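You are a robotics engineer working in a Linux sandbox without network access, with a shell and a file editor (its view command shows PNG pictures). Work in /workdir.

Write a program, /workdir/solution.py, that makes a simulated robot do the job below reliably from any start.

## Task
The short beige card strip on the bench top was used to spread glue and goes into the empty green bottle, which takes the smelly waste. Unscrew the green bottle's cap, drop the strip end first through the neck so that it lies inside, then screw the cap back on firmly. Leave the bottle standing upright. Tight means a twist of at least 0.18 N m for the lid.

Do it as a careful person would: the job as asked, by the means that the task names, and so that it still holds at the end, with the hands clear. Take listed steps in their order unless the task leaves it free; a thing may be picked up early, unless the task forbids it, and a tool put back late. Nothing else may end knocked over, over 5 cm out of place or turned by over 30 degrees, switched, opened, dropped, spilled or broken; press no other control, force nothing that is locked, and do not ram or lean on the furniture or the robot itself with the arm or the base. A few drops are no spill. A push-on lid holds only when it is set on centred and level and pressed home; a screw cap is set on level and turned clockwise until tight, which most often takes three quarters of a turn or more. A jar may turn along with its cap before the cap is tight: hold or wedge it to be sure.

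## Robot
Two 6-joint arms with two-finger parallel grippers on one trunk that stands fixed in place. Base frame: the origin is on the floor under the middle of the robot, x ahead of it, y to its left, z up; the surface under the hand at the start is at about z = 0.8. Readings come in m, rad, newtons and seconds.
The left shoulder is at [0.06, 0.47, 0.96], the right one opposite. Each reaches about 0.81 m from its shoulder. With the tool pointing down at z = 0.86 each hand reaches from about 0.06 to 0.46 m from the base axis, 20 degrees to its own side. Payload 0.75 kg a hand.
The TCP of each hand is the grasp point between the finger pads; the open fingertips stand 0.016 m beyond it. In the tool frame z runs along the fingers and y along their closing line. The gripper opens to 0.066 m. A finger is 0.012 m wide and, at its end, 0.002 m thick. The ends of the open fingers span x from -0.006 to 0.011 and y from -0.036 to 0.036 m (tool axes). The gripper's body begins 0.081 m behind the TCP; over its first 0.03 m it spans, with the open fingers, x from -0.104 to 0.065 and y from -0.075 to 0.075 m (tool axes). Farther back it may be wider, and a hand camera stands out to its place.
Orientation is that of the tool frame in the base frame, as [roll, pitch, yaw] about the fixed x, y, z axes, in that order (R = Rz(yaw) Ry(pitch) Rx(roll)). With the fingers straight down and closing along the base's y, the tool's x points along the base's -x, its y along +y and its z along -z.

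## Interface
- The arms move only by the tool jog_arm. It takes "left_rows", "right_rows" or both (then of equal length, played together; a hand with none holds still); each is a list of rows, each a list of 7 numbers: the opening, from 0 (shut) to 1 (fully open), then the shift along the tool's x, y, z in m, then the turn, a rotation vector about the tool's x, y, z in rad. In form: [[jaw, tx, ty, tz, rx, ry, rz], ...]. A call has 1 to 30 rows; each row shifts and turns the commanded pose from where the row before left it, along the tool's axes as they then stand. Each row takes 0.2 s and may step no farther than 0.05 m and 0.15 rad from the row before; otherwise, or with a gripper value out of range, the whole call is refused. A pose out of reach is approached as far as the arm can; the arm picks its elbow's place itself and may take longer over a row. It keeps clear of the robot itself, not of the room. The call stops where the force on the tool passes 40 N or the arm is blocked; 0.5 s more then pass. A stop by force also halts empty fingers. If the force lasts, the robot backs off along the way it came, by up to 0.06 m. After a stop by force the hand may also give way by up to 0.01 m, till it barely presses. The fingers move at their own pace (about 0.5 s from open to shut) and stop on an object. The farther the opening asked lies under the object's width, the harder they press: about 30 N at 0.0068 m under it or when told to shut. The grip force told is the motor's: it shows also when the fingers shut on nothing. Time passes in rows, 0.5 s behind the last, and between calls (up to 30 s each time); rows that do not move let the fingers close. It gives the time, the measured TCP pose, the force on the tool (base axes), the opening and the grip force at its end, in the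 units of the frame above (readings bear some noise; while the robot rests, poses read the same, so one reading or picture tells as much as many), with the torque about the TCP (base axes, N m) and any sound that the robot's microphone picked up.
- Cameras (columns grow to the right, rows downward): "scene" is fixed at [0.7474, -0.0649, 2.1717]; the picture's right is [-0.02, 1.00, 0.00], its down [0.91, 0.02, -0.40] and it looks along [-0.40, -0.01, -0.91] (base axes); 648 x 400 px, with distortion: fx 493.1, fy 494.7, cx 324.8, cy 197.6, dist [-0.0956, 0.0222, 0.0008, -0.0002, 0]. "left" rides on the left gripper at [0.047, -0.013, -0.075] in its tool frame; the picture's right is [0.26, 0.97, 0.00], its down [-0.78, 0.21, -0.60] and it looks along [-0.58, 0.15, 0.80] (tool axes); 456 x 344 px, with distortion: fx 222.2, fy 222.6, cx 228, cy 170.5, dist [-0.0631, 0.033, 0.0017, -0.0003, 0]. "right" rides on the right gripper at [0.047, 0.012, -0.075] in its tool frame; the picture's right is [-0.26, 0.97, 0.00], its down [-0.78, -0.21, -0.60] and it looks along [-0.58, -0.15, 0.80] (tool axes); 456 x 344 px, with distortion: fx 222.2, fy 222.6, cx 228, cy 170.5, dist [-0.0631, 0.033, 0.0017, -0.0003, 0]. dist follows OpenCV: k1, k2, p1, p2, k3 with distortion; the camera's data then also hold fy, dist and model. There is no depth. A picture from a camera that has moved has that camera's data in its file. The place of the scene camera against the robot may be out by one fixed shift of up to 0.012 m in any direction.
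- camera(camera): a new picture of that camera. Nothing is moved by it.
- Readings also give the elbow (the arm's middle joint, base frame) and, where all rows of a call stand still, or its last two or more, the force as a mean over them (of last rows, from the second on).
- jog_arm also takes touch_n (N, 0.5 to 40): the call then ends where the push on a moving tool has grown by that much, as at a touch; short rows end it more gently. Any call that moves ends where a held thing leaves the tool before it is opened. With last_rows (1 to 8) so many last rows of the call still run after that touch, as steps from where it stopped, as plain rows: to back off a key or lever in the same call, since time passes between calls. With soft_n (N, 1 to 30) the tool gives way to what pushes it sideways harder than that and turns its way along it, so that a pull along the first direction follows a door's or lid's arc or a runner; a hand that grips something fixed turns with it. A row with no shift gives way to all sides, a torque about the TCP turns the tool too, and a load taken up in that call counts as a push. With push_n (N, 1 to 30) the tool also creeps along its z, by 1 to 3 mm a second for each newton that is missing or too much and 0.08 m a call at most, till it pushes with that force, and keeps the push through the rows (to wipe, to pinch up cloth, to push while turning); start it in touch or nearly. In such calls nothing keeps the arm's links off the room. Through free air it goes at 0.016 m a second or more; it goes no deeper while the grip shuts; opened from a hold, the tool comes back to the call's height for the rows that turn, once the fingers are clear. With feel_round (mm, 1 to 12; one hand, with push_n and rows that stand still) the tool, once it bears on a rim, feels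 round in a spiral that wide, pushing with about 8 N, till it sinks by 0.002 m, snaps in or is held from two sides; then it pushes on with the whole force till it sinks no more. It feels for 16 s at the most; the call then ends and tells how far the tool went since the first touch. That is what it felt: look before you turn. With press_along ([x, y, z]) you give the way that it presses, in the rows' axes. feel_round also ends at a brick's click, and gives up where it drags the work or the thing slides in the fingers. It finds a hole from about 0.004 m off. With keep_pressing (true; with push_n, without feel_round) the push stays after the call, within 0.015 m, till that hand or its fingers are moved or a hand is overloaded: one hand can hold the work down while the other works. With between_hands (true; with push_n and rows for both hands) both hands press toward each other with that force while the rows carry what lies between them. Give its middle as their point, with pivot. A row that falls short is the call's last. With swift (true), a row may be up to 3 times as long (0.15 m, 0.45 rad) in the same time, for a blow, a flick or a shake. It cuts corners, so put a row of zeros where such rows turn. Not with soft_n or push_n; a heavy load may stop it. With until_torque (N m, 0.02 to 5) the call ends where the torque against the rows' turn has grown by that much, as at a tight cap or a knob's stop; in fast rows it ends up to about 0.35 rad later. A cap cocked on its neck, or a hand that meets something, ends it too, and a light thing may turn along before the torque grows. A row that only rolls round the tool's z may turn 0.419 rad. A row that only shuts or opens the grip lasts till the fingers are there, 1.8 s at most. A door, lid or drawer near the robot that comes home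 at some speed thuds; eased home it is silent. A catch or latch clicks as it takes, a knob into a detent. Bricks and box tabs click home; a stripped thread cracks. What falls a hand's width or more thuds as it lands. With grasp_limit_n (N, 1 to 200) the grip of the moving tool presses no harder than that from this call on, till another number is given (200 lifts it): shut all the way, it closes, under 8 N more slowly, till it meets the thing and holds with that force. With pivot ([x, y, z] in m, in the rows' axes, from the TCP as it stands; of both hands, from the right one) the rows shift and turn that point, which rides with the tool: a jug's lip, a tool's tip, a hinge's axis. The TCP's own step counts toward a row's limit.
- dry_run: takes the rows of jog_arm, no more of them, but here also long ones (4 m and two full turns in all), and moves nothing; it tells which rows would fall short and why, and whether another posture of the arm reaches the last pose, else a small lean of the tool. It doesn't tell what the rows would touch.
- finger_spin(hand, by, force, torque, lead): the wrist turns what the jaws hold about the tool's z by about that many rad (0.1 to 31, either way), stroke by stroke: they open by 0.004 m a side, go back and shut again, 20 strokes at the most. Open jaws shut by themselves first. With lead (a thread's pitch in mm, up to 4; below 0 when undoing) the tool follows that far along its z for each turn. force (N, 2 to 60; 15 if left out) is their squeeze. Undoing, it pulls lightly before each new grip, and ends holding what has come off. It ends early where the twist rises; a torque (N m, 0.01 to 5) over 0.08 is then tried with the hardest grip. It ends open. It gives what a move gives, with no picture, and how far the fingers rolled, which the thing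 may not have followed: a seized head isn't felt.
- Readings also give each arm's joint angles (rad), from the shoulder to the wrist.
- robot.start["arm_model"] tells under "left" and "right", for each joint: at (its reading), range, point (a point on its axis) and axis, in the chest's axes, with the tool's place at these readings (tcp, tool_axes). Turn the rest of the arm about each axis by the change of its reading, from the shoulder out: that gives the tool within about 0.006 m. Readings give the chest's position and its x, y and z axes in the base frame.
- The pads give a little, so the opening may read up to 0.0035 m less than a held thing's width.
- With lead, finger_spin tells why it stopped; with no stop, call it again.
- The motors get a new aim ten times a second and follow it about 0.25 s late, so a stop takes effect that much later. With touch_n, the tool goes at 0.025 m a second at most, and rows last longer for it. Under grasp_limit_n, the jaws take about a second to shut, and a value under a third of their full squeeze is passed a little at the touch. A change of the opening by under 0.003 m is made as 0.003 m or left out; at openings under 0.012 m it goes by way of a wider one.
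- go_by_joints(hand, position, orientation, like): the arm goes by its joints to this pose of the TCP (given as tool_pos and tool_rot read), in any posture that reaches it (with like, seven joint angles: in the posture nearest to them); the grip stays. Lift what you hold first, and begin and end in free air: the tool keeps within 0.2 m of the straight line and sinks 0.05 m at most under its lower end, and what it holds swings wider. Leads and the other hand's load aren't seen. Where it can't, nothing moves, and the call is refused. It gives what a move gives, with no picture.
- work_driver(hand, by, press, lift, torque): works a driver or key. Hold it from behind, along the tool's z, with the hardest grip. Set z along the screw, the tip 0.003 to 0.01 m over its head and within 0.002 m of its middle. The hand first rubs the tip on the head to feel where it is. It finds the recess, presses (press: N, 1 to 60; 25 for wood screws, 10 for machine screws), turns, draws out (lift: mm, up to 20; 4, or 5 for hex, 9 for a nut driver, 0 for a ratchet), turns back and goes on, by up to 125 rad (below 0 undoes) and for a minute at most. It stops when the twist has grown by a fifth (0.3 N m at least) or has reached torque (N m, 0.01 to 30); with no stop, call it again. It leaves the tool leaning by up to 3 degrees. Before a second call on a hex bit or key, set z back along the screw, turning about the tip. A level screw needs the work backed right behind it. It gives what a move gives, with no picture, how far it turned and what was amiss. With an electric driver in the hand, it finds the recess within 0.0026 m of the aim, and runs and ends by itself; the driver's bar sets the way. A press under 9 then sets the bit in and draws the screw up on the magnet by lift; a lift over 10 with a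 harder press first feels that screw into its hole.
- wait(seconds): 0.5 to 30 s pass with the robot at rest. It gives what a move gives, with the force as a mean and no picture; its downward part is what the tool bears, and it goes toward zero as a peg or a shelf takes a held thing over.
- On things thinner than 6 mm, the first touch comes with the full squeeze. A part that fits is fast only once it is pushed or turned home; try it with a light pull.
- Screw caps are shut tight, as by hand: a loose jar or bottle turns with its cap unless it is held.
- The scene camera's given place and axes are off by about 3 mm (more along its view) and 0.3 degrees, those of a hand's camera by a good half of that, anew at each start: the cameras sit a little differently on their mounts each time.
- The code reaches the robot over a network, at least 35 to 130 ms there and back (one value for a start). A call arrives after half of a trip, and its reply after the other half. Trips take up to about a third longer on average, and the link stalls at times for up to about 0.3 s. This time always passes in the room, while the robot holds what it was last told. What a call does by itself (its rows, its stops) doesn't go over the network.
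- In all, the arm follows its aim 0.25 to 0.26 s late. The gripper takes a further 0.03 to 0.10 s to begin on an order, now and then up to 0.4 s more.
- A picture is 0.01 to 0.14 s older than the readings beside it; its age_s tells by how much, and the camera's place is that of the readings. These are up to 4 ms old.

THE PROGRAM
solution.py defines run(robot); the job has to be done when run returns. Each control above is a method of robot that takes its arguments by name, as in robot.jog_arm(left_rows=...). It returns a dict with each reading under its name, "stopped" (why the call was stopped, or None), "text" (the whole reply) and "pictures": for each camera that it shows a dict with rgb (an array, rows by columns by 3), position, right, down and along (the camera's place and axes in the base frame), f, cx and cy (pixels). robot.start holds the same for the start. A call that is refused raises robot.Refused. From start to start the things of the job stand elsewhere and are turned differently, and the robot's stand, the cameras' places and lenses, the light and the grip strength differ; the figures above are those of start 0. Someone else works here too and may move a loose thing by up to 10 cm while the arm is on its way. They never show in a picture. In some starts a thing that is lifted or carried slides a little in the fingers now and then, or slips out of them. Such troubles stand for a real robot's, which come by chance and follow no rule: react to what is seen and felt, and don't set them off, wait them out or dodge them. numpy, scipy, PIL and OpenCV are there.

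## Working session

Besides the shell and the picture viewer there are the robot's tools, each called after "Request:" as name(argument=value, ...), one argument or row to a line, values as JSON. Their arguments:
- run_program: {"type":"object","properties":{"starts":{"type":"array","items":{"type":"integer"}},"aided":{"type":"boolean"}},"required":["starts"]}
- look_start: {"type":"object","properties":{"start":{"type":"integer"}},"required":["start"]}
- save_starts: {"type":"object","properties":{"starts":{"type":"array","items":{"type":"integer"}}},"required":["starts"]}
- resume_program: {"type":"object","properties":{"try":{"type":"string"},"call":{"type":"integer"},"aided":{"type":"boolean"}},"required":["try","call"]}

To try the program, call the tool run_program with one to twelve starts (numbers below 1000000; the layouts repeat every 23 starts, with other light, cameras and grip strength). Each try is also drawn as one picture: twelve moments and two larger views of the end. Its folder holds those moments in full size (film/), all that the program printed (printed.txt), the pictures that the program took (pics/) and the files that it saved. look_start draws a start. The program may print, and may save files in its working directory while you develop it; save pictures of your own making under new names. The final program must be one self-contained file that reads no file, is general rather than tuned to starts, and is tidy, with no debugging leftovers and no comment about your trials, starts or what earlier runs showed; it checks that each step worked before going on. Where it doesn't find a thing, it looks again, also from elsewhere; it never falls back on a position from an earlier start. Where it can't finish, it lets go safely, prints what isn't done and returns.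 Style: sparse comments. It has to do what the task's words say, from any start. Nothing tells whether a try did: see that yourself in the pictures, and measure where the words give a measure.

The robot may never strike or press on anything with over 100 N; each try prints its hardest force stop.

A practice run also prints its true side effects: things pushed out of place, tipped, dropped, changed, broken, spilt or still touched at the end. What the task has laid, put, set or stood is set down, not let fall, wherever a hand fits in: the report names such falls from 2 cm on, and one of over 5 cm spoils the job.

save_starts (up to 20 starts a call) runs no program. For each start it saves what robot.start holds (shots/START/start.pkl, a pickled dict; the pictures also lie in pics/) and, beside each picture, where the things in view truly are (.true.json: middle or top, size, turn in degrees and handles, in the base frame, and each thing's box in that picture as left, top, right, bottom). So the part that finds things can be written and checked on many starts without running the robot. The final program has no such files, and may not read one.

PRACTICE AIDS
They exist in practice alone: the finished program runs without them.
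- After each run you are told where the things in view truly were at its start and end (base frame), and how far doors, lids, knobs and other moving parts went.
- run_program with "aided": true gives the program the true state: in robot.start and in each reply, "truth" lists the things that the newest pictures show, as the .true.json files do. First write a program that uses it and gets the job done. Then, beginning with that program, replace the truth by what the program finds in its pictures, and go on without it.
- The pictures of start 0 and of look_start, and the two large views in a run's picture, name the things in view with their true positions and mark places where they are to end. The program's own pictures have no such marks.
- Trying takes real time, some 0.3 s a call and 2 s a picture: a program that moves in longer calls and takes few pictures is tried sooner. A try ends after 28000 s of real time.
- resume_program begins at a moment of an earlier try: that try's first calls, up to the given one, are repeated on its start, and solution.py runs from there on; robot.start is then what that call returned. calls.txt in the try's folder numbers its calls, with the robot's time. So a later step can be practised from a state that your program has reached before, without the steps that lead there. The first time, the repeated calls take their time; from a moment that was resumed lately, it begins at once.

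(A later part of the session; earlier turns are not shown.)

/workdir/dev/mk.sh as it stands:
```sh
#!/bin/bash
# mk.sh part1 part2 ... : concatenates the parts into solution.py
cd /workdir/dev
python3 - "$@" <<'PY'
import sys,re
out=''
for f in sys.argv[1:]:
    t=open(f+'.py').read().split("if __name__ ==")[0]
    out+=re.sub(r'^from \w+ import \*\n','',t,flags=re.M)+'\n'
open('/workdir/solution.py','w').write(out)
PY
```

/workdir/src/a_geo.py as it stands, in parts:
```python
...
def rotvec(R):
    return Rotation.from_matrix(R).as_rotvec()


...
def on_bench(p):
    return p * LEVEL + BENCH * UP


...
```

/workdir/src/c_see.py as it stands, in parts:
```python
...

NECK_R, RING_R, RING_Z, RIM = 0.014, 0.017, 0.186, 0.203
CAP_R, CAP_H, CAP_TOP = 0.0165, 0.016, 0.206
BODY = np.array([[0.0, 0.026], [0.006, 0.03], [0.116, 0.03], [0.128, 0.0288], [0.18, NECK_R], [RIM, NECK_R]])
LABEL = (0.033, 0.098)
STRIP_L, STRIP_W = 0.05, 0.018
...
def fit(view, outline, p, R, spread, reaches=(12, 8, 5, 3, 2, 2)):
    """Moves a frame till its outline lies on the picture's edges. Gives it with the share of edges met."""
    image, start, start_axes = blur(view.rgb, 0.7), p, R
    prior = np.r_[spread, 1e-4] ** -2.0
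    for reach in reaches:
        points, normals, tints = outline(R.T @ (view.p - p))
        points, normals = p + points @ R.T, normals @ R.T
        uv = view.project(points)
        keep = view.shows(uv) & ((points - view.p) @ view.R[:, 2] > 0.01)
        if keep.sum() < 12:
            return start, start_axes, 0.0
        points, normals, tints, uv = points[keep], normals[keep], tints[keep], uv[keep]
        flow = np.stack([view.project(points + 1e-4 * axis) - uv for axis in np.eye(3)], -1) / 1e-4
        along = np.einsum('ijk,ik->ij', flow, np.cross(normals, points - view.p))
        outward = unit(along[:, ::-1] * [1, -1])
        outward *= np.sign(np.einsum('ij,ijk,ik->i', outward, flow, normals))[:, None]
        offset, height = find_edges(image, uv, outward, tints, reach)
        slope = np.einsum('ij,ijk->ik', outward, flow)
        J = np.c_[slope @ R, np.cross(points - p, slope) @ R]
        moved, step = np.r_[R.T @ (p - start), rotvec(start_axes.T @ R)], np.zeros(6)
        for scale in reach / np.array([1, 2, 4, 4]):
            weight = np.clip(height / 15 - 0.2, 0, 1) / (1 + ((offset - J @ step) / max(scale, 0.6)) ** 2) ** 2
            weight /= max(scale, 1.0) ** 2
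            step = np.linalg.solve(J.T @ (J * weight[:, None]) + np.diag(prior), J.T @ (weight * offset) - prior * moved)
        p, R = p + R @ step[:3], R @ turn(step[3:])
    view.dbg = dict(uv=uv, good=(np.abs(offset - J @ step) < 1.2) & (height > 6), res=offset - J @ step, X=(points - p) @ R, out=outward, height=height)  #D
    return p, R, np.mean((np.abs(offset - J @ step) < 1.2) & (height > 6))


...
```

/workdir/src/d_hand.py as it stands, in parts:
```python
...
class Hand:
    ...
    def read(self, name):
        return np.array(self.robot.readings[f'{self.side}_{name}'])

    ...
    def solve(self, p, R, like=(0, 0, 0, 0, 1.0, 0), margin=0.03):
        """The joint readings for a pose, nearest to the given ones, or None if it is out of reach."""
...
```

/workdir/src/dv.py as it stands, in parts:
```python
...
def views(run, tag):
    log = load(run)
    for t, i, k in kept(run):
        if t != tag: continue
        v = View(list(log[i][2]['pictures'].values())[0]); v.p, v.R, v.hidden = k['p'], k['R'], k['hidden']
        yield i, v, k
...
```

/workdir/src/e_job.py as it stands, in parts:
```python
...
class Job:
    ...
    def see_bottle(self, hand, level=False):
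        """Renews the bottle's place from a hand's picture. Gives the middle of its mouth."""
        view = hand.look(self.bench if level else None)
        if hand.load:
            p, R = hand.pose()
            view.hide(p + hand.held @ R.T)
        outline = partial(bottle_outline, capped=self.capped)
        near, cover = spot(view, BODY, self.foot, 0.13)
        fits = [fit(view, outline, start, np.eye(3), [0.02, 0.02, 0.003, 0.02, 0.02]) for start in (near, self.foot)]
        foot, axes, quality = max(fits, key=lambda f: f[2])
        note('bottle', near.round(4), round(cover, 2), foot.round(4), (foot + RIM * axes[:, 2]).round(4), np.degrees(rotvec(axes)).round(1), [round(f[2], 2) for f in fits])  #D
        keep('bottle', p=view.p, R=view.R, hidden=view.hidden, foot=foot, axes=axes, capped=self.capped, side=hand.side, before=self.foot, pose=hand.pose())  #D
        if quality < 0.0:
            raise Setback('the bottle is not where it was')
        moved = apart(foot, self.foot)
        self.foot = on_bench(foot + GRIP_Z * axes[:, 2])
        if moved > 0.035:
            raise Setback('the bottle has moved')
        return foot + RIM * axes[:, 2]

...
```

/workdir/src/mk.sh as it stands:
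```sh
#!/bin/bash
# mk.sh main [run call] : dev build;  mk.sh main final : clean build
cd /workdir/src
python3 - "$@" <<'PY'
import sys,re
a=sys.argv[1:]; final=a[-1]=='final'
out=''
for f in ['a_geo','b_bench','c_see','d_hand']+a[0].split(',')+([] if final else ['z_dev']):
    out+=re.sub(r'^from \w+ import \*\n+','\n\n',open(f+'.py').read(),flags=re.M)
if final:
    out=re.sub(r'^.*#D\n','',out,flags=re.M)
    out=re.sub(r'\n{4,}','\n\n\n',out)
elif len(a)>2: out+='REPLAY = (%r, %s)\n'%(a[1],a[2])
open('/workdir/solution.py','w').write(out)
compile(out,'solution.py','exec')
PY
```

```bash
cd /workdir && sed -i 's/out=outward, height=height)/out=outward, height=height, J=J, offset=offset, slope=slope @ R)/' src/c_see.py && cat > /tmp/cal.py <<'E'
import sys; sys.path.insert(0,'/workdir/src')
from dv import *
import c_see as C
V=[]
for run,skip in (('015',(64,67,92,61)),('016_start3',()),('016_start20',(74,)),('016_start12',(89,133,141,143,145))):
    for i,v,k in views(run,'bottle'):
        if i not in skip: V.append((run,i,v,k))
KN=[0.006,0.116,0.128,0.14,0.16,0.18]
P=dict(NECK_R=.0131,RING_R=.0165,RING_Z=.1835,L0=.0333,L1=.098,CAP_R=.0165,RIM=.203,TOP=.206,r0=.03,r1=.03,r2=.0288,r3=.0253,r4=.0194,r5=.0135)
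def put(P):
    for n in ('NECK_R','RING_R','RING_Z','CAP_R','RIM'): setattr(C,n,P[n])
    C.CAP_TOP=P['TOP']
    C.LABEL=(P['L0'],P['L1']); C.BODY=np.array([[0,.026]]+[[z,P['r%d'%j]] for j,z in enumerate(KN)]+[[0.186,P['NECK_R']],[P['RIM'],P['NECK_R']]])
    C.CAP=np.array([[-.016,P['CAP_R']],[0,P['CAP_R']]]); C.CAPPED=np.r_[C.BODY[:-1],[[P['TOP']-.016-1e-5,P['NECK_R']]],C.CAP+[P['TOP'],0]]
names=list(P)
for it in range(6):
    put(P); A=np.diag([1/(1e-4 if n in('RIM','TOP') else .002)**2 for n in names]); b=np.zeros(len(P)); out=[]
    for run,i,v,k in V:
        sp=np.array([.02,.02,.002,.006,.006,1e-4]); f0=on_bench(k['foot'])
        p,R,q=fit(v,partial(C.bottle_outline,capped=k['capped']),f0,np.eye(3),sp[:5],(6,4,3,3))
        d=v.dbg; X=d['X']; r=np.hypot(X[:,0],X[:,1]); z=X[:,2]; sr=(d['slope'][:,:2]*X[:,:2]).sum(1)/r; sz=d['slope'][:,2]
        eq=lambda h:abs(z-h)<6e-5
        l0,l1,ring=eq(P['L0']),eq(P['L1']),eq(P['RING_Z']); top=eq(P['TOP'] if k['capped'] else P['RIM']); head=z>.19; body=~(l0|l1|ring|head)
        c=dict(NECK_R=sr*head*(not k['capped']),CAP_R=sr*head*k['capped'],RING_R=sr*ring,RING_Z=sz*ring,L0=sz*l0,L1=sz*l1,RIM=sz*top*(not k['capped']),TOP=sz*top*k['capped'])
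        for j in range(len(KN)): c['r%d'%j]=sr*body*np.interp(z,KN,np.eye(len(KN))[j])
        M=np.stack([c[n] for n in names],1); w=np.clip(d['height']/15-.2,0,1)/(1+(d['res']/1.0)**2)**2
        J=d['J']; moved=np.r_[p-f0,rotvec(R)]; H=J.T@(J*w[:,None])+np.diag(sp**-2.); g=J.T@(w*d['res'])-moved/sp**2; X_=J.T@(M*w[:,None])
        A+=M.T@(M*w[:,None])-X_.T@np.linalg.solve(H,X_); b+=M.T@(w*d['res'])-X_.T@np.linalg.solve(H,g)
        out.append((run[-4:],i,k['side'][0],int(k['capped']),(v.p-p).round(2),'q%.2f'%q,((p-[0,0,.8])*1e3).round(1),np.degrees(rotvec(R))[:2].round(1),((p+.203*R[:,2])*1e3).round(1)))
    s=np.linalg.solve(A,b)
    for n,x in zip(names,s): P[n]+=x
    print({n:round(float(x)*1e3,2) for n,x in P.items()})
for o in out: print(*o)
E
python3 /tmp/cal.py
```

```text
{'NECK_R': 12.82, 'RING_R': 16.4, 'RING_Z': 184.68, 'L0': 34.47, 'L1': 98.81, 'CAP_R': 16.31, 'RIM': 202.94, 'TOP': 205.9, 'r0': 30.22, 'r1': 29.88, 'r2': 29.15, 'r3': 25.78, 'r4': 19.43, 'r5': 13.26}
{'NECK_R': 12.7, 'RING_R': 16.29, 'RING_Z': 185.54, 'L0': 37.19, 'L1': 100.78, 'CAP_R': 16.16, 'RIM': 202.91, 'TOP': 205.91, 'r0': 30.16, 'r1': 29.66, 'r2': 29.23, 'r3': 26.03, 'r4': 19.45, 'r5': 13.02}
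{'NECK_R': 12.67, 'RING_R': 16.26, 'RING_Z': 185.99, 'L0': 39.3, 'L1': 101.91, 'CAP_R': 16.1, 'RIM': 202.95, 'TOP': 205.89, 'r0': 30.01, 'r1': 29.53, 'r2': 29.23, 'r3': 26.16, 'r4': 19.5, 'r5': 12.91}
{'NECK_R': 12.67, 'RING_R': 16.28, 'RING_Z': 186.16, 'L0': 39.83, 'L1': 102.1, 'CAP_R': 16.12, 'RIM': 203.01, 'TOP': 205.88, 'r0': 30.01, 'r1': 29.58, 'r2': 29.25, 'r3': 26.23, 'r4': 19.51, 'r5': 12.91}
{'NECK_R': 12.67, 'RING_R': 16.29, 'RING_Z': 186.26, 'L0': 40.04, 'L1': 102.13, 'CAP_R': 16.13, 'RIM': 203.07, 'TOP': 205.86, 'r0': 30.06, 'r1': 29.64, 'r2': 29.28, 'r3': 26.26, 'r4': 19.52, 'r5': 12.89}
{'NECK_R': 12.66, 'RING_R': 16.3, 'RING_Z': 186.31, 'L0': 40.1, 'L1': 102.14, 'CAP_R': 16.14, 'RIM': 203.12, 'TOP': 205.84, 'r0': 30.14, 'r1': 29.67, 'r2': 29.29, 'r3': 26.27, 'r4': 19.53, 'r5': 12.88}
015 7 r 1 [-0.13 -0.26  0.31] q0.89 [305.5  97.2  -0.4] [-0.1  0.1] [ 305.8   97.5 1002.6]
015 9 r 1 [-0.1  -0.2   0.25] q0.85 [304.8  96.8  -0. ] [-0.   0.2] [ 305.6   96.9 1003. ]
015 11 r 1 [-0.08 -0.16  0.06] q0.96 [304.   98.6   0.8] [-0.   0.4] [ 305.6   98.8 1003.8]
015 14 r 1 [-0.07 -0.13  0.06] q0.95 [303.7  98.8   1.1] [-0.   0.5] [ 305.4   98.9 1004.1]
015 18 r 1 [-0.06 -0.11  0.06] q0.86 [303.9  98.3   1. ] [-0.1  0.4] [ 305.3   98.6 1004. ]
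015 23 l 1 [-0.09  0.12  0.36] q0.85 [305.   97.   -0.8] [0.1 0. ] [ 305.1   96.6 1002.2]
015 25 l 1 [ 0.05 -0.02  0.33] q0.75 [305.4  98.4   0. ] [ 0.4 -0. ] [ 305.2   96.9 1003. ]
015 27 l 1 [ 0.05 -0.02  0.31] q0.73 [305.1  98.9   0.2] [0.5 0. ] [ 305.2   97.2 1003.2]
015 78 r 0 [-0.13 -0.26  0.32] q0.96 [304.3  99.2  -1.6] [0.  0.1] [ 304.5   99.2 1001.4]
015 80 r 0 [-0.1  -0.21  0.24] q0.96 [304.6  99.3  -0.7] [0.  0.1] [ 304.9   99.2 1002.3]
015 82 r 0 [-0.08 -0.16  0.06] q0.97 [305.1  99.7   0.7] [-0.   0.2] [ 305.7   99.8 1003.7]
015 85 r 0 [-0.07 -0.13  0.06] q0.94 [304.8  99.4   1.1] [0.  0.2] [ 305.5   99.4 1004.1]
015 87 r 0 [-0.06 -0.11  0.06] q0.91 [305.   99.1   0.9] [-0.   0.1] [ 305.3   99.2 1003.9]
art3 7 r 1 [-0.13 -0.26  0.31] q0.92 [305.6  97.3  -0.5] [-0.2  0.1] [ 305.9   97.8 1002.5]
art3 9 r 1 [-0.1  -0.2   0.25] q0.84 [304.8  96.9  -0.1] [-0.1  0.2] [ 305.6   97.2 1002.9]
art3 11 r 1 [-0.08 -0.17  0.06] q0.96 [304.1  98.9   1.1] [-0.1  0.4] [ 305.6   99.1 1004.1]
art3 15 r 1 [-0.07 -0.13  0.06] q0.97 [303.7  98.8   1.1] [0.  0.5] [ 305.3   98.8 1004.1]
art3 17 r 1 [-0.06 -0.12  0.06] q0.95 [303.6  98.5   0.9] [-0.   0.4] [ 305.2   98.7 1003.9]
art3 22 l 1 [-0.04  0.03  0.35] q0.75 [305.2  97.6  -1.2] [-0.2 -0.3] [ 304.1   98.2 1001.8]
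art3 24 l 1 [ 0.05 -0.02  0.33] q0.76 [305.3 100.    0.6] [0.2 0.1] [ 305.6   99.2 1003.6]
art3 26 l 1 [ 0.04 -0.02  0.31] q0.76 [305.4 100.    0.7] [0.3 0.1] [ 305.7   99.  1003.7]
rt20 7 r 1 [-0.16 -0.23  0.31] q0.89 [475.1 149.9  -0.6] [-0.1  0. ] [ 475.2  150.4 1002.4]
rt20 9 r 1 [-0.14 -0.18  0.24] q0.85 [474.1 149.2  -0.2] [-0.2  0.2] [ 474.7  149.7 1002.8]
rt20 11 r 1 [-0.11 -0.15  0.06] q0.97 [471.6 151.2   1.6] [-0.2  0.4] [ 473.1  152.  1004.6]
rt20 14 r 1 [-0.09 -0.12  0.06] q0.98 [471.4 150.5   1.4] [-0.2  0.4] [ 472.9  151.3 1004.4]
rt20 17 r 1 [-0.08 -0.1   0.06] q0.95 [471.6 150.5   1.5] [-0.2  0.4] [ 473.   151.  1004.5]
rt20 31 l 1 [-0.03  0.04  0.36] q0.85 [342.2 121.1  -1.8] [-0.2 -0.4] [ 340.8  121.8 1001.2]
rt20 33 l 1 [ 0.05 -0.02  0.34] q0.76 [340.5 123.    0.9] [ 0.2 -0.3] [ 339.5  122.4 1003.9]
rt20 35 l 1 [ 0.05 -0.02  0.31] q0.83 [339.7 123.8   0.9] [ 0.4 -0.1] [ 339.2  122.6 1003.9]
rt20 68 r 0 [-0.1  -0.13  0.35] q0.94 [338.3 121.6   0.2] [0.1 0.2] [ 338.9  121.2 1003.2]
rt20 71 r 0 [-0.08 -0.11  0.32] q0.91 [338.2 121.9   0.2] [0.1 0.1] [ 338.5  121.7 1003.2]
rt12 7 l 1 [-0.05  0.02  0.35] q0.92 [409.7 275.3  -0.9] [-0.  -0.1] [ 409.3  275.5 1002.1]
rt12 9 l 1 [-0.05  0.01  0.34] q0.89 [409.7 274.8  -0.7] [-0.2 -0.2] [ 408.8  275.7 1002.3]
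rt12 12 l 1 [-0.05  0.01  0.3 ] q0.85 [409.2 275.1  -0.2] [-0.2 -0.2] [ 408.5  275.7 1002.8]
rt12 27 r 1 [-0.14 -0.26  0.31] q0.90 [335.2 140.4  -0.5] [-0.1  0.2] [ 336.   140.9 1002.5]
rt12 29 r 1 [-0.11 -0.2   0.24] q0.77 [334.7 138.7   0.3] [-0.2  0.3] [ 335.8  139.6 1003.3]
rt12 31 r 1 [-0.09 -0.16  0.06] q0.93 [338.4 137.8   0.1] [-0.3  0.1] [ 338.6  139.  1003.1]
rt12 34 r 1 [-0.07 -0.13  0.06] q0.92 [337.6 138.3   0.2] [-0.3  0.1] [ 337.9  139.2 1003.2]
rt12 38 r 1 [-0.06 -0.11  0.06] q0.88 [337.3 137.9   0.3] [-0.1  0.1] [ 337.7  138.3 1003.3]
rt12 43 l 1 [-0.03  0.03  0.35] q0.86 [335.  139.6  -0.3] [ 0.  -0.3] [ 333.8  139.6 1002.7]
rt12 45 l 1 [ 0.05 -0.02  0.34] q0.76 [334.1 142.    0.4] [0.4 0.3] [ 335.1  140.4 1003.4]
rt12 47 l 1 [ 0.05 -0.02  0.3 ] q0.81 [334.  142.3   0.1] [0.5 0.3] [ 335.2  140.4 1003. ]
rt12 83 r 0 [-0.1  -0.13  0.35] q0.94 [332.8 140.9   1.2] [0.1 0.2] [ 333.5  140.4 1004.2]
rt12 87 r 0 [-0.08 -0.11  0.32] q0.90 [333.5 141.3   1.1] [0.1 0.2] [ 334.1  140.9 1004.1]
rt12 101 r 0 [-0.13 -0.26  0.31] q0.96 [333.8 142.6  -1.1] [-0.1  0.1] [ 334.   143.  1001.9]
rt12 103 r 0 [-0.1  -0.2   0.24] q0.92 [333.9 141.9  -0.6] [-0.1  0.2] [ 334.5  142.2 1002.4]
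rt12 105 r 0 [-0.08 -0.16  0.06] q0.93 [336.1 141.2  -0.3] [-0.1  0.2] [ 336.7  141.7 1002.7]
rt12 108 r 0 [-0.07 -0.13  0.06] q0.90 [335.7 141.3  -0.1] [-0.   0.2] [ 336.2  141.5 1002.9]
rt12 111 r 0 [-0.06 -0.11  0.06] q0.87 [335.4 140.9  -0.3] [-0.   0.1] [ 335.9  141.  1002.7]
rt12 117 l 0 [-0.04  0.03  0.35] q0.91 [333.4 142.3   0.8] [-0.2 -0.4] [ 331.8  143.  1003.8]
rt12 119 l 0 [ 0.03 -0.04  0.34] q0.89 [332.3 144.2   0.6] [0.3 0.4] [ 333.8  143.2 1003.6]
rt12 121 l 0 [ 0.03 -0.04  0.31] q0.86 [332.8 143.5   1.4] [0.2 0.3] [ 333.7  142.9 1004.4]
rt12 124 l 0 [ 0.03 -0.04  0.3 ] q0.82 [333.1 143.6   1.3] [0.3 0.2] [ 334.   142.7 1004.3]
```

```bash
cd /workdir/src && python3 - <<'E'
s=open('c_see.py').read()
s=s.replace("NECK_R, RING_R, RING_Z, RIM = 0.014, 0.017, 0.186, 0.203","NECK_R, RING_R, RING_Z, RIM = 0.0127, 0.0163, 0.1863, 0.203")
s=s.replace("CAP_R, CAP_H, CAP_TOP = 0.0165, 0.016, 0.206","CAP_R, CAP_H, CAP_TOP = 0.0162, 0.016, 0.206")
s=s.replace("[[0.0, 0.026], [0.006, 0.03], [0.116, 0.03], [0.128, 0.0288], [0.18, NECK_R], [RIM, NECK_R]]","[[0.0, 0.026], [0.006, 0.0301], [0.129, 0.0297], [0.1806, NECK_R], [RIM, NECK_R]]")
s=s.replace("LABEL = (0.033, 0.098)","LABEL = (0.04, 0.102)")
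open('c_see.py','w').write(s)
s=open('e_job.py').read()
s=s.replace("[0.02, 0.02, 0.003, 0.02, 0.02]","[0.02, 0.02, 0.002, 0.01, 0.01]")
open('e_job.py','w').write(s)
E
./mk.sh e_job; grep -A3 -B3 -i "feel\|felt\|spiral" ../runs/010_start19/out.txt | cut -c1-400 | head -20
```

```text
(no output)
```

Request:
run_program(
  starts=[12,20],
  aided=true,
)

```text
start 12: the program ran to its end; ended at 158 s after 91 calls; force stops 0; side effects: thinner bottle was pushed out of place; thinner bottle/cap is still touched; picture: runs/017_start12/film.png
truly, at the start (base frame, m): thinner bottle middle [0.416, 0.278, 0.901], turned -65.0 degrees; card strip middle [0.345, -0.037, 0.801], turned 88.0 degrees; lid middle [0.416, 0.278, 0.998], turned -65.0 degrees; lasting margin middle [0.571, -0.348, 0.9], its own corners [[0.64, -0.32, 0.887], [0.522, -0.319, 0.914], [0.522, -0.372, 0.914], [0.64, -0.387, 0.887]], 44% lying open; bench stove knob middle [0.55, 0.358, 0.858], turned to 0.0 degrees (shut 0.0, open 150.0)
truly, at the end (base frame, m): thinner bottle middle [0.34, 0.146, 0.901], turned -63.0 degrees; lid middle [0.369, 0.403, 0.82], turned 146.0 degrees; bench stove knob middle [0.55, 0.358, 0.858], turned to 0.0 degrees (shut 0.0, open 150.0); bench gas stove middle [0.734, 0.34, 0.867], turned -90.0 degrees; bound insole middle [0.65, 0.101, 0.807], turned 2.0 degrees; shoe on its last middle [0.64, -0.051, 0.853], turned -180.0 degrees; bound insole middle [0.65, 0.101, 0.802], turned 0.0 degrees; lasting margin middle [0.571, -0.202, 0.901], its own corners [[0.64, -0.163, 0.887], [0.522, -0.178, 0.915], [0.522, -0.231, 0.916], [0.64, -0.23, 0.887]], 49% lying open
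truly, parts that move: bench stove knob turns from 0 (shut) to 150 (open) degrees: 0 at the start, 0 to 0 on the way, 0 at the end
SOUND heard: thud
 SETBACK stopped in row 9 (right hand): the held thing left the tool; the commanded pose is now the measured one

start 20: the program ran to its end; ended at 140 s after 76 calls; force stops 0; side effects: thinner bottle/cap is still touched; picture: runs/017_start20/film.png
truly, at the start (base frame, m): thinner bottle middle [0.471, 0.146, 0.901], turned -148.0 degrees; card strip middle [0.502, -0.016, 0.801], turned -27.0 degrees; lid middle [0.471, 0.146, 0.998], turned -148.0 degrees; lasting margin middle [0.571, -0.348, 0.9], its own corners [[0.64, -0.32, 0.887], [0.522, -0.319, 0.914], [0.522, -0.372, 0.914], [0.64, -0.387, 0.887]], 44% lying open
truly, at the end (base frame, m): thinner bottle middle [0.338, 0.119, 0.901], turned -139.0 degrees; card strip middle [0.335, 0.242, 0.801], turned -35.0 degrees; lid middle [0.367, 0.396, 0.817], turned 74.0 degrees; bench stove knob middle [0.55, 0.358, 0.858], turned to 0.0 degrees (shut 0.0, open 150.0); bench gas stove middle [0.734, 0.34, 0.867], turned -90.0 degrees; shoe on its last middle [0.64, -0.051, 0.853], turned -180.0 degrees; bound insole middle [0.65, 0.101, 0.807], turned 2.0 degrees; bound insole middle [0.65, 0.101, 0.802], turned 0.0 degrees; lasting margin middle [0.571, -0.202, 0.901], its own corners [[0.64, -0.163, 0.887], [0.522, -0.178, 0.915], [0.522, -0.231, 0.916], [0.64, -0.23, 0.887]], 49% lying open
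truly, parts that move: bench stove knob turns from 0 (shut) to 150 (open) degrees: 0 at the start, 0 to 0 on the way, 0 at the end
SOUND heard: thud
 SETBACK stopped in row 8 (right hand): the held thing left the tool; the commanded pose is now the measured one
```

```bash
cd /workdir/src && wc -l *.py mk.sh && cat mk.sh && cat a_geo.py b_bench.py
```

```text
  110 a_geo.py
  114 b_bench.py
  190 c_see.py
  229 d_hand.py
   26 dv.py
  451 e_job.py
   45 x1.py
   32 x2.py
   48 x3.py
   43 z_dev.py
   16 mk.sh
 1304 total
#!/bin/bash
# mk.sh main [run call] : dev build;  mk.sh main final : clean build
cd /workdir/src
python3 - "$@" <<'PY'
import sys,re
a=sys.argv[1:]; final=a[-1]=='final'
out=''
for f in ['a_geo','b_bench','c_see','d_hand']+a[0].split(',')+([] if final else ['z_dev']):
    out+=re.sub(r'^from \w+ import \*\n+','\n\n',open(f+'.py').read(),flags=re.M)
if final:
    out=re.sub(r'^.*#D\n','',out,flags=re.M)
    out=re.sub(r'\n{4,}','\n\n\n',out)
elif len(a)>2: out+='REPLAY = (%r, %s)\n'%(a[1],a[2])
open('/workdir/solution.py','w').write(out)
compile(out,'solution.py','exec')
PY
"""Puts the card strip into the green bottle and screws the cap back on."""
from collections import namedtuple
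from functools import cache, partial
from itertools import product

import cv2
import numpy as np
from scipy.spatial.transform import Rotation

BENCH = 0.8
UP = np.array([0.0, 0.0, 1.0])
LEVEL = np.array([1.0, 1.0, 0.0])
norm = np.linalg.norm


class Setback(Exception):
    """A step did not work and may be tried again."""


def turn(vector):
    return cv2.Rodrigues(np.asarray(vector, float))[0]


def rotvec(R):
    return Rotation.from_matrix(R).as_rotvec()


def unit(v):
    return v / (norm(v, axis=-1, keepdims=True) + 1e-12)


def wrap(angle):
    return (angle + np.pi) % (2 * np.pi) - np.pi


def toward(heading):
    return np.array([np.cos(heading), np.sin(heading), 0.0])


def bearing(v):
    return np.arctan2(v[1], v[0])


def apart(a, b):
    return norm((a - b)[..., :2], axis=-1)


def on_bench(p):
    return p * LEVEL + BENCH * UP


def tool_axes(heading, tilt=0.0, roll=0.0):
    """The tool leaning from straight down toward a heading, and rolled about its fingers."""
    return turn([0, 0, heading]) @ turn([0, np.pi - tilt, 0]) @ turn([0, 0, roll])


def grid(xs, ys, z=BENCH):
    return np.stack(np.meshgrid(xs, ys, [z], indexing='ij'), -1)[:, :, 0]


def blur(image, sigma):
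    return cv2.GaussianBlur(image, (0, 0), sigma)


def disc(radius):
    return cv2.getStructuringElement(cv2.MORPH_ELLIPSE, (2 * radius + 1, 2 * radius + 1))


def morph(mask, operation, radius):
    return cv2.morphologyEx(mask.astype(np.uint8), operation, disc(radius)) > 0


def sample(image, uv, how=cv2.INTER_LINEAR):
    uv = uv.astype(np.float32)
    return cv2.remap(image, uv[..., 0], uv[..., 1], how)


class View:
    """A picture with the place of its camera."""

    def __init__(self, picture):
        self.rgb = np.asarray(picture['rgb'], np.float32)
        self.p = np.array(picture['position'], float)
        axes = np.array([picture['right'], picture['down'], picture['along']], float).T
        self.R = Rotation.from_matrix(axes).as_matrix()
        self.focal = np.array([picture['f'], picture.get('fy', picture['f'])])
        self.centre = np.array([picture['cx'], picture['cy']])
        self.dist = picture.get('dist', np.zeros(5))
        self.hidden = np.zeros(self.rgb.shape[:2], bool)

    def project(self, points, p=None, R=None):
        q = (points - (self.p if p is None else p)) @ (self.R if R is None else R)
        depth = np.maximum(q[..., 2], 1e-4)
        x, y = np.clip(q[..., 0] / depth, -2, 2), np.clip(q[..., 1] / depth, -2, 2)
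        k1, k2, p1, p2, k3 = self.dist
        r2 = x * x + y * y
        gain = 1 + r2 * (k1 + r2 * (k2 + r2 * k3))
        u = x * gain + 2 * p1 * x * y + p2 * (r2 + 2 * x * x)
        v = y * gain + 2 * p2 * x * y + p1 * (r2 + 2 * y * y)
        return np.stack([u, v], -1) * self.focal + self.centre

    def shows(self, uv):
        seen = (uv > 3).all(-1) & (uv < np.array(self.hidden.shape[::-1]) - 4).all(-1)
        seen[seen] = ~self.hidden[uv[seen][:, 1].astype(int), uv[seen][:, 0].astype(int)]
        return seen

    def hide(self, corners):
        mask = np.zeros(self.hidden.shape, np.uint8)
        cv2.fillConvexPoly(mask, cv2.convexHull(self.project(corners).round().astype(np.int32)), 1)
        self.hidden = self.hidden | morph(mask, cv2.MORPH_DILATE, 4)
from a_geo import *


def wood_mask(rgb):
    f = np.log(blur(rgb, 1.2) + 2)
    red, yellow, light = f[..., 0] - f[..., 1], f[..., 1] - f[..., 2], f[..., 1]
    brown = (red > 0.06) & (red < 0.55) & (yellow > 0.05) & (yellow < 0.55) & (red + yellow > 0.2) & (light > 3.8)
    if brown.sum() < 500:
        return np.zeros(red.shape, bool)
    red, yellow, light = (v - np.median(v[brown]) for v in (red, yellow, light))
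    return (np.abs(red) < 0.09) & (np.abs(yellow) < 0.13) & (light > -0.55) & (light < 0.4)


def patched(mask, radius):
    return morph(cv2.medianBlur(mask.astype(np.uint8), 3), cv2.MORPH_CLOSE, radius)


def grain(image, mask, sigma):
    weight = mask.astype(np.float32)
    fine, coarse = (blur(image * weight, s) / (blur(weight, s) + 1e-4) for s in (sigma, 4 * sigma))
    return (fine - coarse) * weight


class Bench:
    """The free band of the bench top as the fixed camera shows it. Its grain places the hand cameras."""
    CELL = 0.002

    def __init__(self, view):
        self.points = grid(np.arange(0.16, 0.8, self.CELL), np.arange(-0.6, 0.56, self.CELL))
        x, y = self.points[..., 0], self.points[..., 1]
        self.image, wood = self.flatten(view, self.layers(view), wood_mask(view.rgb), view.p, view.R, self.points)
        wood = patched(wood, 1)
        _, label, stats, _ = cv2.connectedComponentsWithStats((~wood).astype(np.uint8))
        wood |= (stats[:, 4] * self.CELL ** 2 < 0.002)[label]
        clear = cv2.morphologyEx(wood.astype(np.uint8), cv2.MORPH_OPEN, disc(20), borderValue=0) > 0
        spans = []
        for column in clear[:, np.abs(y[0] + 0.05) < 0.3].T:
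            first = column.argmax()
            length = np.argmin(np.r_[column[first:], False])
            if length * self.CELL > 0.15:
                spans.append(x[[first, first + length - 1], 0])
        if not spans:
            raise Setback('the bench top is not in sight')
        self.front, self.back = np.percentile(spans, 30, axis=0)
        self.mask = morph(clear, cv2.MORPH_ERODE, 3) & (x > self.front + 0.008) & (x < self.back - 0.004)

    @staticmethod
    def layers(view):
        grey = np.log(view.rgb.mean(2) + 5)
        return grey, blur(grey, 1.2), blur(grey, 2.4)

    def flatten(self, view, layers, wood, p, R, points):
        uv = view.project(points, p, R)
        depth, distance = (points - p) @ R[:, 2], norm(points - p, axis=-1)
        pixels = view.focal[0] * self.CELL / np.maximum(depth, 1e-3)
        sharp, soft, softer = (sample(layer, uv) for layer in layers)
        a, b = np.clip(pixels / 1.5 - 1, 0, 1), np.clip(pixels / 3 - 1, 0, 1)
        image = (sharp * (1 - a) + soft * a) * (1 - b) + softer * b
        mask = sample(wood.astype(np.uint8), uv, cv2.INTER_NEAREST) > 0
        return image.astype(np.float32), mask & (depth > 0.3 * distance) & (p[2] - BENCH > 0.5 * distance)

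    def locate(self, view):
        """The camera's true place and axes with their covariance, or None."""
        layers, wood = self.layers(view), morph(patched(wood_mask(view.rgb), 3), cv2.MORPH_ERODE, 2)
        p, R = view.p, view.R
        rows, columns = np.nonzero(self.flatten(view, layers, wood, p, R, self.points)[1])
        if len(rows) < 1500:
            return None
        box = tuple(slice(max(v.min() - 30, 0), v.max() + 30) for v in (rows, columns))
        points, known, known_mask = self.points[box], self.image[box], self.mask[box]

        pad = int((0.02 + 0.2 * (p[2] - BENCH)) / self.CELL)
        padded = np.pad(np.clip(grain(known, known_mask, 1.5), -0.08, 0.08), pad)
        for angles in (np.arange(-12, 13, 2), np.arange(-2, 3)):
            matches = []
            for angle in np.radians(angles):
                turned = turn(angle * UP) @ R
                image, mask = self.flatten(view, layers, wood, p, turned, points)
                if mask.sum() < 1000:
                    return None
                seen = np.clip(grain(image, mask, 1.5), -0.08, 0.08)
                energy = cv2.matchTemplate(padded ** 2, mask.astype(np.float32), cv2.TM_CCORR).clip(1e-3)
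                match = cv2.matchTemplate(padded, seen, cv2.TM_CCORR) / np.sqrt(energy * (seen ** 2).sum())
                shift = np.r_[np.unravel_index(match.argmax(), match.shape), pad] - pad
                matches.append((match.max(), turned, shift * self.CELL, points[mask].mean(0)))
            _, R, shift, middle = max(matches, key=lambda m: m[0])
            R = turn(np.cross(unit(middle - p), unit(middle + shift - p))) @ R

        prior = np.repeat([0.015, 0.08], 3) ** -2
        for sigma in (3, 1.6, 0.9):
            for _ in range(8):
                image, mask = self.flatten(view, layers, wood, p, R, points)
                mask &= known_mask
                core = morph(mask, cv2.MORPH_ERODE, 2)
                if core.sum() < 600:
                    return None
                a, b = (grain(v, mask, sigma) for v in (known, image))
                a, b = (np.tanh(v / (4 * np.median(np.abs(v[core])) + 1e-6)) for v in (a, b))
                gx, gy = (g[core] for g in np.gradient((a + b) / 2, self.CELL))
                ray = points[core] - p
                slope = np.c_[gx, gy, -(gx * ray[:, 0] + gy * ray[:, 1]) / ray[:, 2]]
                J, residual = np.c_[slope, np.cross(ray, slope)], (b - a)[core]
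                spread = 1.48 * np.median(np.abs(residual))
                weight = 1 / (spread ** 2 + residual ** 2 / 4) / (12 * sigma ** 2)
                H = J.T @ (J * weight[:, None]) + np.diag(prior)
                moved = np.r_[p - view.p, rotvec(R @ view.R.T)]
                step = 1.3 * np.linalg.solve(H, J.T @ (weight * residual) - prior * moved)
                p, R = p + step[:3], turn(step[3:]) @ R
                if np.abs(step).max() < 1e-4:
                    break
        self.score = np.corrcoef(a[core], b[core])[0, 1]  #D
        if np.corrcoef(a[core], b[core])[0, 1] < 0.55:
            return None
        return p, R, np.linalg.inv(H)
```

```bash
cd /workdir/src && cat c_see.py
```

```text
from b_bench import *

NECK_R, RING_R, RING_Z, RIM = 0.0127, 0.0163, 0.1863, 0.203
CAP_R, CAP_H, CAP_TOP = 0.0162, 0.016, 0.206
BODY = np.array([[0.0, 0.026], [0.006, 0.0301], [0.129, 0.0297], [0.1806, NECK_R], [RIM, NECK_R]])
LABEL = (0.04, 0.102)
STRIP_L, STRIP_W = 0.05, 0.018
CAP = np.array([[-CAP_H, CAP_R], [0.0, CAP_R]])
CAPPED = np.r_[BODY[:-1], [[CAP_TOP - CAP_H - 1e-5, NECK_R]], CAP + [CAP_TOP, 0]]
GREEN, PALE, RED, ANY = np.array([[-0.5, 1, -0.5], [0.5, 0, 0.5], [1, -0.3, 0], [0, 0, 0]])


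def greenness(view):
    f = blur(view.rgb, 0.8)
    return np.clip(f @ GREEN / (f.mean(2) + 15) / 0.12 - 1, 0, 1).astype(np.float32)


def spot(view, profile, near, span):
    """Where on the bench an upright solid of this profile best covers the picture's green, and how well."""
    seen = (~view.hidden).astype(np.float32)
    green = greenness(view) * seen
    heights = np.linspace(*profile[[0, -1], 0], 16)[1:-1]
    widths = np.interp(heights, *profile.T)[:, None] * [-0.8, -0.4, 0, 0.4, 0.8, -1.4, 1.4]
    for pitch in (0.008, 0.002):
        steps = np.arange(-span, span + 1e-4, pitch)
        feet = grid(near[0] + steps, near[1] + steps).reshape(-1, 1, 1, 3)
        across = unit(np.cross(UP, feet - view.p))
        uv = view.project(feet + (heights - profile[0, 0])[:, None, None] * UP + widths[..., None] * across)
        hit, known = (sample(v, uv.reshape(len(feet), -1, 2)).reshape(uv.shape[:3]).mean(1) for v in (green, seen))
        cover = hit[:, :5].mean(1)
        score = cover + 0.4 * (1 - known[:, :5].mean(1)) - 0.5 * hit[:, 5:].mean(1)
        best, feet = score.argmax(), feet.reshape(-1, 3)
        near, span = feet[(score > score[best] - 0.02) & (apart(feet, feet[best]) < 0.02)].mean(0), 0.014
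    return near, cover[best]


def find_edges(image, uv, normals, tints, reach):
    """Along each normal, the offset and height of the step at which the tint falls off."""
    offsets = np.arange(-reach - 2, reach + 2.01, 0.5)
    along = normals[:, ::-1] * [1, -1]
    lines = uv[:, None] + offsets[:, None] * normals[:, None]
    colours = np.mean([sample(image, lines + k * along[:, None]) for k in (-1.5, 0, 1.5)], axis=0)
    drop, offsets = colours[:, :-4] - colours[:, 4:], offsets[2:-2]
    step = np.where(tints.any(1)[:, None], np.einsum('ijk,ik->ij', drop, tints), norm(drop, axis=2))
    a, b, c = step[:, :-2], step[:, 1:-1], step[:, 2:]
    height = b * ((b >= a) & (b >= c))
    pick = np.arange(len(uv)), (height * np.exp(-0.5 * (offsets[1:-1] / reach) ** 2)).argmax(1)
    fraction = (a - c)[pick] / np.minimum((a - 2 * b + c)[pick], -1e-6)
    return offsets[1:-1][pick[1]] + 0.25 * np.clip(fraction, -1, 1), height[pick]


def fit(view, outline, p, R, spread, reaches=(12, 8, 5, 3, 2, 2)):
    """Moves a frame till its outline lies on the picture's edges. Gives it with the share of edges met."""
    image, start, start_axes = blur(view.rgb, 0.7), p, R
    prior = np.r_[spread, 1e-4] ** -2.0
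    for reach in reaches:
        points, normals, tints = outline(R.T @ (view.p - p))
        points, normals = p + points @ R.T, normals @ R.T
        uv = view.project(points)
        keep = view.shows(uv) & ((points - view.p) @ view.R[:, 2] > 0.01)
        if keep.sum() < 12:
            return start, start_axes, 0.0
        points, normals, tints, uv = points[keep], normals[keep], tints[keep], uv[keep]
        flow = np.stack([view.project(points + 1e-4 * axis) - uv for axis in np.eye(3)], -1) / 1e-4
        along = np.einsum('ijk,ik->ij', flow, np.cross(normals, points - view.p))
        outward = unit(along[:, ::-1] * [1, -1])
        outward *= np.sign(np.einsum('ij,ijk,ik->i', outward, flow, normals))[:, None]
        offset, height = find_edges(image, uv, outward, tints, reach)
        slope = np.einsum('ij,ijk->ik', outward, flow)
        J = np.c_[slope @ R, np.cross(points - p, slope) @ R]
        moved, step = np.r_[R.T @ (p - start), rotvec(start_axes.T @ R)], np.zeros(6)
        for scale in reach / np.array([1, 2, 4, 4]):
            weight = np.clip(height / 15 - 0.2, 0, 1) / (1 + ((offset - J @ step) / max(scale, 0.6)) ** 2) ** 2
            weight /= max(scale, 1.0) ** 2
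            step = np.linalg.solve(J.T @ (J * weight[:, None]) + np.diag(prior), J.T @ (weight * offset) - prior * moved)
        p, R = p + R @ step[:3], R @ turn(step[3:])
    view.dbg = dict(uv=uv, good=(np.abs(offset - J @ step) < 1.2) & (height > 6), res=offset - J @ step, X=(points - p) @ R, out=outward, height=height, J=J, offset=offset, slope=slope @ R)  #D
    return p, R, np.mean((np.abs(offset - J @ step) < 1.2) & (height > 6))


def pierced(points, eye, profile, begin, end):
    """Whether the lines of sight cut the solid between these distances beyond the points."""
    along = points[:, None] + np.arange(begin, end, 0.002)[:, None] * unit(points - eye)[:, None]
    return (norm(along[..., :2], axis=-1) < np.interp(along[..., 2], *profile.T, left=0, right=0) - 3e-4).any(1)


def flanks(eye, profile, heights):
    radius = np.interp(heights, *profile.T)
    slope = (np.interp(heights + 5e-4, *profile.T) - np.interp(heights - 5e-4, *profile.T)) / 1e-3
    cosine = (radius - slope * (heights - eye[2])) / norm(eye[:2])
    seen = np.abs(cosine) < 0.98
    angle = bearing(eye) + np.r_[np.arccos(cosine[seen]), -np.arccos(cosine[seen])]
    radius, slope, heights = (np.tile(v[seen], 2) for v in (radius, slope, heights))
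    out = np.c_[np.cos(angle), np.sin(angle)]
    return np.c_[out * radius[:, None], heights], np.c_[out, -slope]


def circle(eye, radius, height):
    """Points of a level circle, their outward normals as seen, and how far each faces the eye."""
    angle = np.linspace(0, 2 * np.pi, 60, endpoint=False)
    out = np.c_[np.cos(angle), np.sin(angle), 0 * angle]
    points = out * radius + height * UP
    normals = unit(np.cross(np.cross(UP, out), points - eye))
    return points, normals * np.sign((normals * out).sum(1))[:, None], (unit(eye - points) * out).sum(1)


def gather(parts):
    return [np.concatenate(v) for v in zip(*((p, n, np.broadcast_to(t, p.shape)) for p, n, t in parts))]


def bottle_outline(eye, capped):
    profile, radius, height = (CAPPED, CAP_R, CAP_TOP) if capped else (BODY, NECK_R, RIM)
    parts = [(*flanks(eye, BODY, np.arange(0.008, 0.178, 0.003)), GREEN)]
    for level, sign in zip(LABEL, (-1, 1)):
        points, normals, facing = circle(eye, 0.03, level)
        near = facing > 0.15
        parts.append((points[near], normals[near] * sign * np.sign(normals[near, 2:]), RED))
    top, top_normals, facing = circle(eye, radius, height)
    outer = (facing > 0) != (eye[2] > height)
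    heads = [(*flanks(eye, profile, np.arange(0.192, height - 0.001, 0.002)), capped), (top[outer], top_normals[outer], capped)]
    if eye[2] > RING_Z:
        heads.append((*circle(eye, RING_R, RING_Z)[:2], True))
    for points, normals, pale in heads:
        backed = pierced(points, eye, BODY, 0.004, 0.22)
        parts.append((points[~backed], normals[~backed], GREEN))
        if pale:
            parts.append((points[backed], normals[backed], PALE))
    if capped and eye[2] > height:
        parts.append((top[~outer], top_normals[~outer], ANY))
    points, normals, tints = gather(parts)
    seen = ~pierced(points, eye, profile, -0.22, -0.003)
    return points[seen], normals[seen], tints[seen]


def strip_outline(eye, free):
    """In a frame at the pinch, with z toward the free end and y across the strip."""
    face, half, rear = 0.001 * np.sign(eye[0]), STRIP_W / 2, free - STRIP_L
    parts = []
    for a, b, outward in (((face, -half, free), (face, half, free), (0, 0, 1)),
                          ((-face, -half, rear), (-face, half, rear), (0, 0, -1)),
                          ((face, -half, rear), (face, -half, free), (0, -1, 0)),
                          ((face, half, rear), (face, half, free), (0, 1, 0))):
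        points = np.linspace(a, b, 22)[1:-1]
        normals = unit(np.cross(points[-1] - points[0], points - eye))
        parts.append((points, normals * np.sign(normals @ outward)[:, None], ANY))
    return gather(parts)


def cap_outline(eye):
    """In a frame at the middle of the cap's top."""
    top, top_normals, facing = circle(eye, CAP_R, 0.0)
    low, low_normals, low_facing = circle(eye, CAP_R, -CAP_H)
    return gather([(top, top_normals, np.where(facing[:, None] > 0, ANY, GREEN)),
                   (low[low_facing > 0], low_normals[low_facing > 0], GREEN),
                   (*flanks(eye, CAP, np.arange(-0.014, -0.001, 0.002)), GREEN)])


def find_strips(view, low, high):
    """Pale patches on the bench between two corners, as (misfit, middle, axis), the likeliest first."""
    cell = 0.001
    points = grid(np.arange(low[0], high[0], cell), np.arange(low[1], high[1], cell), BENCH + 0.002)
    uv = view.project(points)
    colour = blur(sample(view.rgb, uv) + 2, 0.7)
    wood = sample(patched(wood_mask(view.rgb), 2).astype(np.float32), uv, cv2.INTER_NEAREST)
    wood *= (points - view.p) @ view.R[:, 2] > 0.02

    def widely(image):
        small = cv2.resize(image, None, fx=0.125, fy=0.125, interpolation=cv2.INTER_AREA)
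        return cv2.resize(blur(small, 4), image.shape[1::-1])

    share = widely(wood) + 1e-5
    red, green, blue = np.log(colour / (widely(colour * wood[..., None]) / share[..., None] + 1e-3)).transpose(2, 0, 1)
    pale = morph((green > 0.25) & (blue > 0.15) & (green > red) & (red > 0.1) & (share > 0.05), cv2.MORPH_OPEN, 2)
    count, label, stats, _ = cv2.connectedComponentsWithStats(pale.astype(np.uint8))
    found = []
    for k in range(1, count):
        if not 400e-6 < stats[k, 4] * cell ** 2 < 2000e-6:
            continue
        near = morph(label == k, cv2.MORPH_DILATE, 3)
        around = morph(label == k, cv2.MORPH_DILATE, 8) & ~near
        halfway = (np.median(colour[label == k, 1]) + np.median(colour[around, 1])) / 2
        patch = points[morph(near & (colour[..., 1] > halfway), cv2.MORPH_OPEN, 1)]
        if len(patch) < 100:
            continue
        spread, axes = np.linalg.eigh(np.cov(patch[:, :2].T))
        width, length = np.sqrt(12 * spread)
        misfit = [(length - STRIP_L) / 0.005, (width - STRIP_W) / 0.003,
                  (1 - len(patch) * cell ** 2 / (length * width)) / 0.06, (1 - wood[around].mean()) / 0.3]
        found.append((norm(misfit) ** 2, on_bench(patch.mean(0)), np.r_[axes[:, 1], 0]))
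    return sorted(found, key=lambda f: f[0])
```

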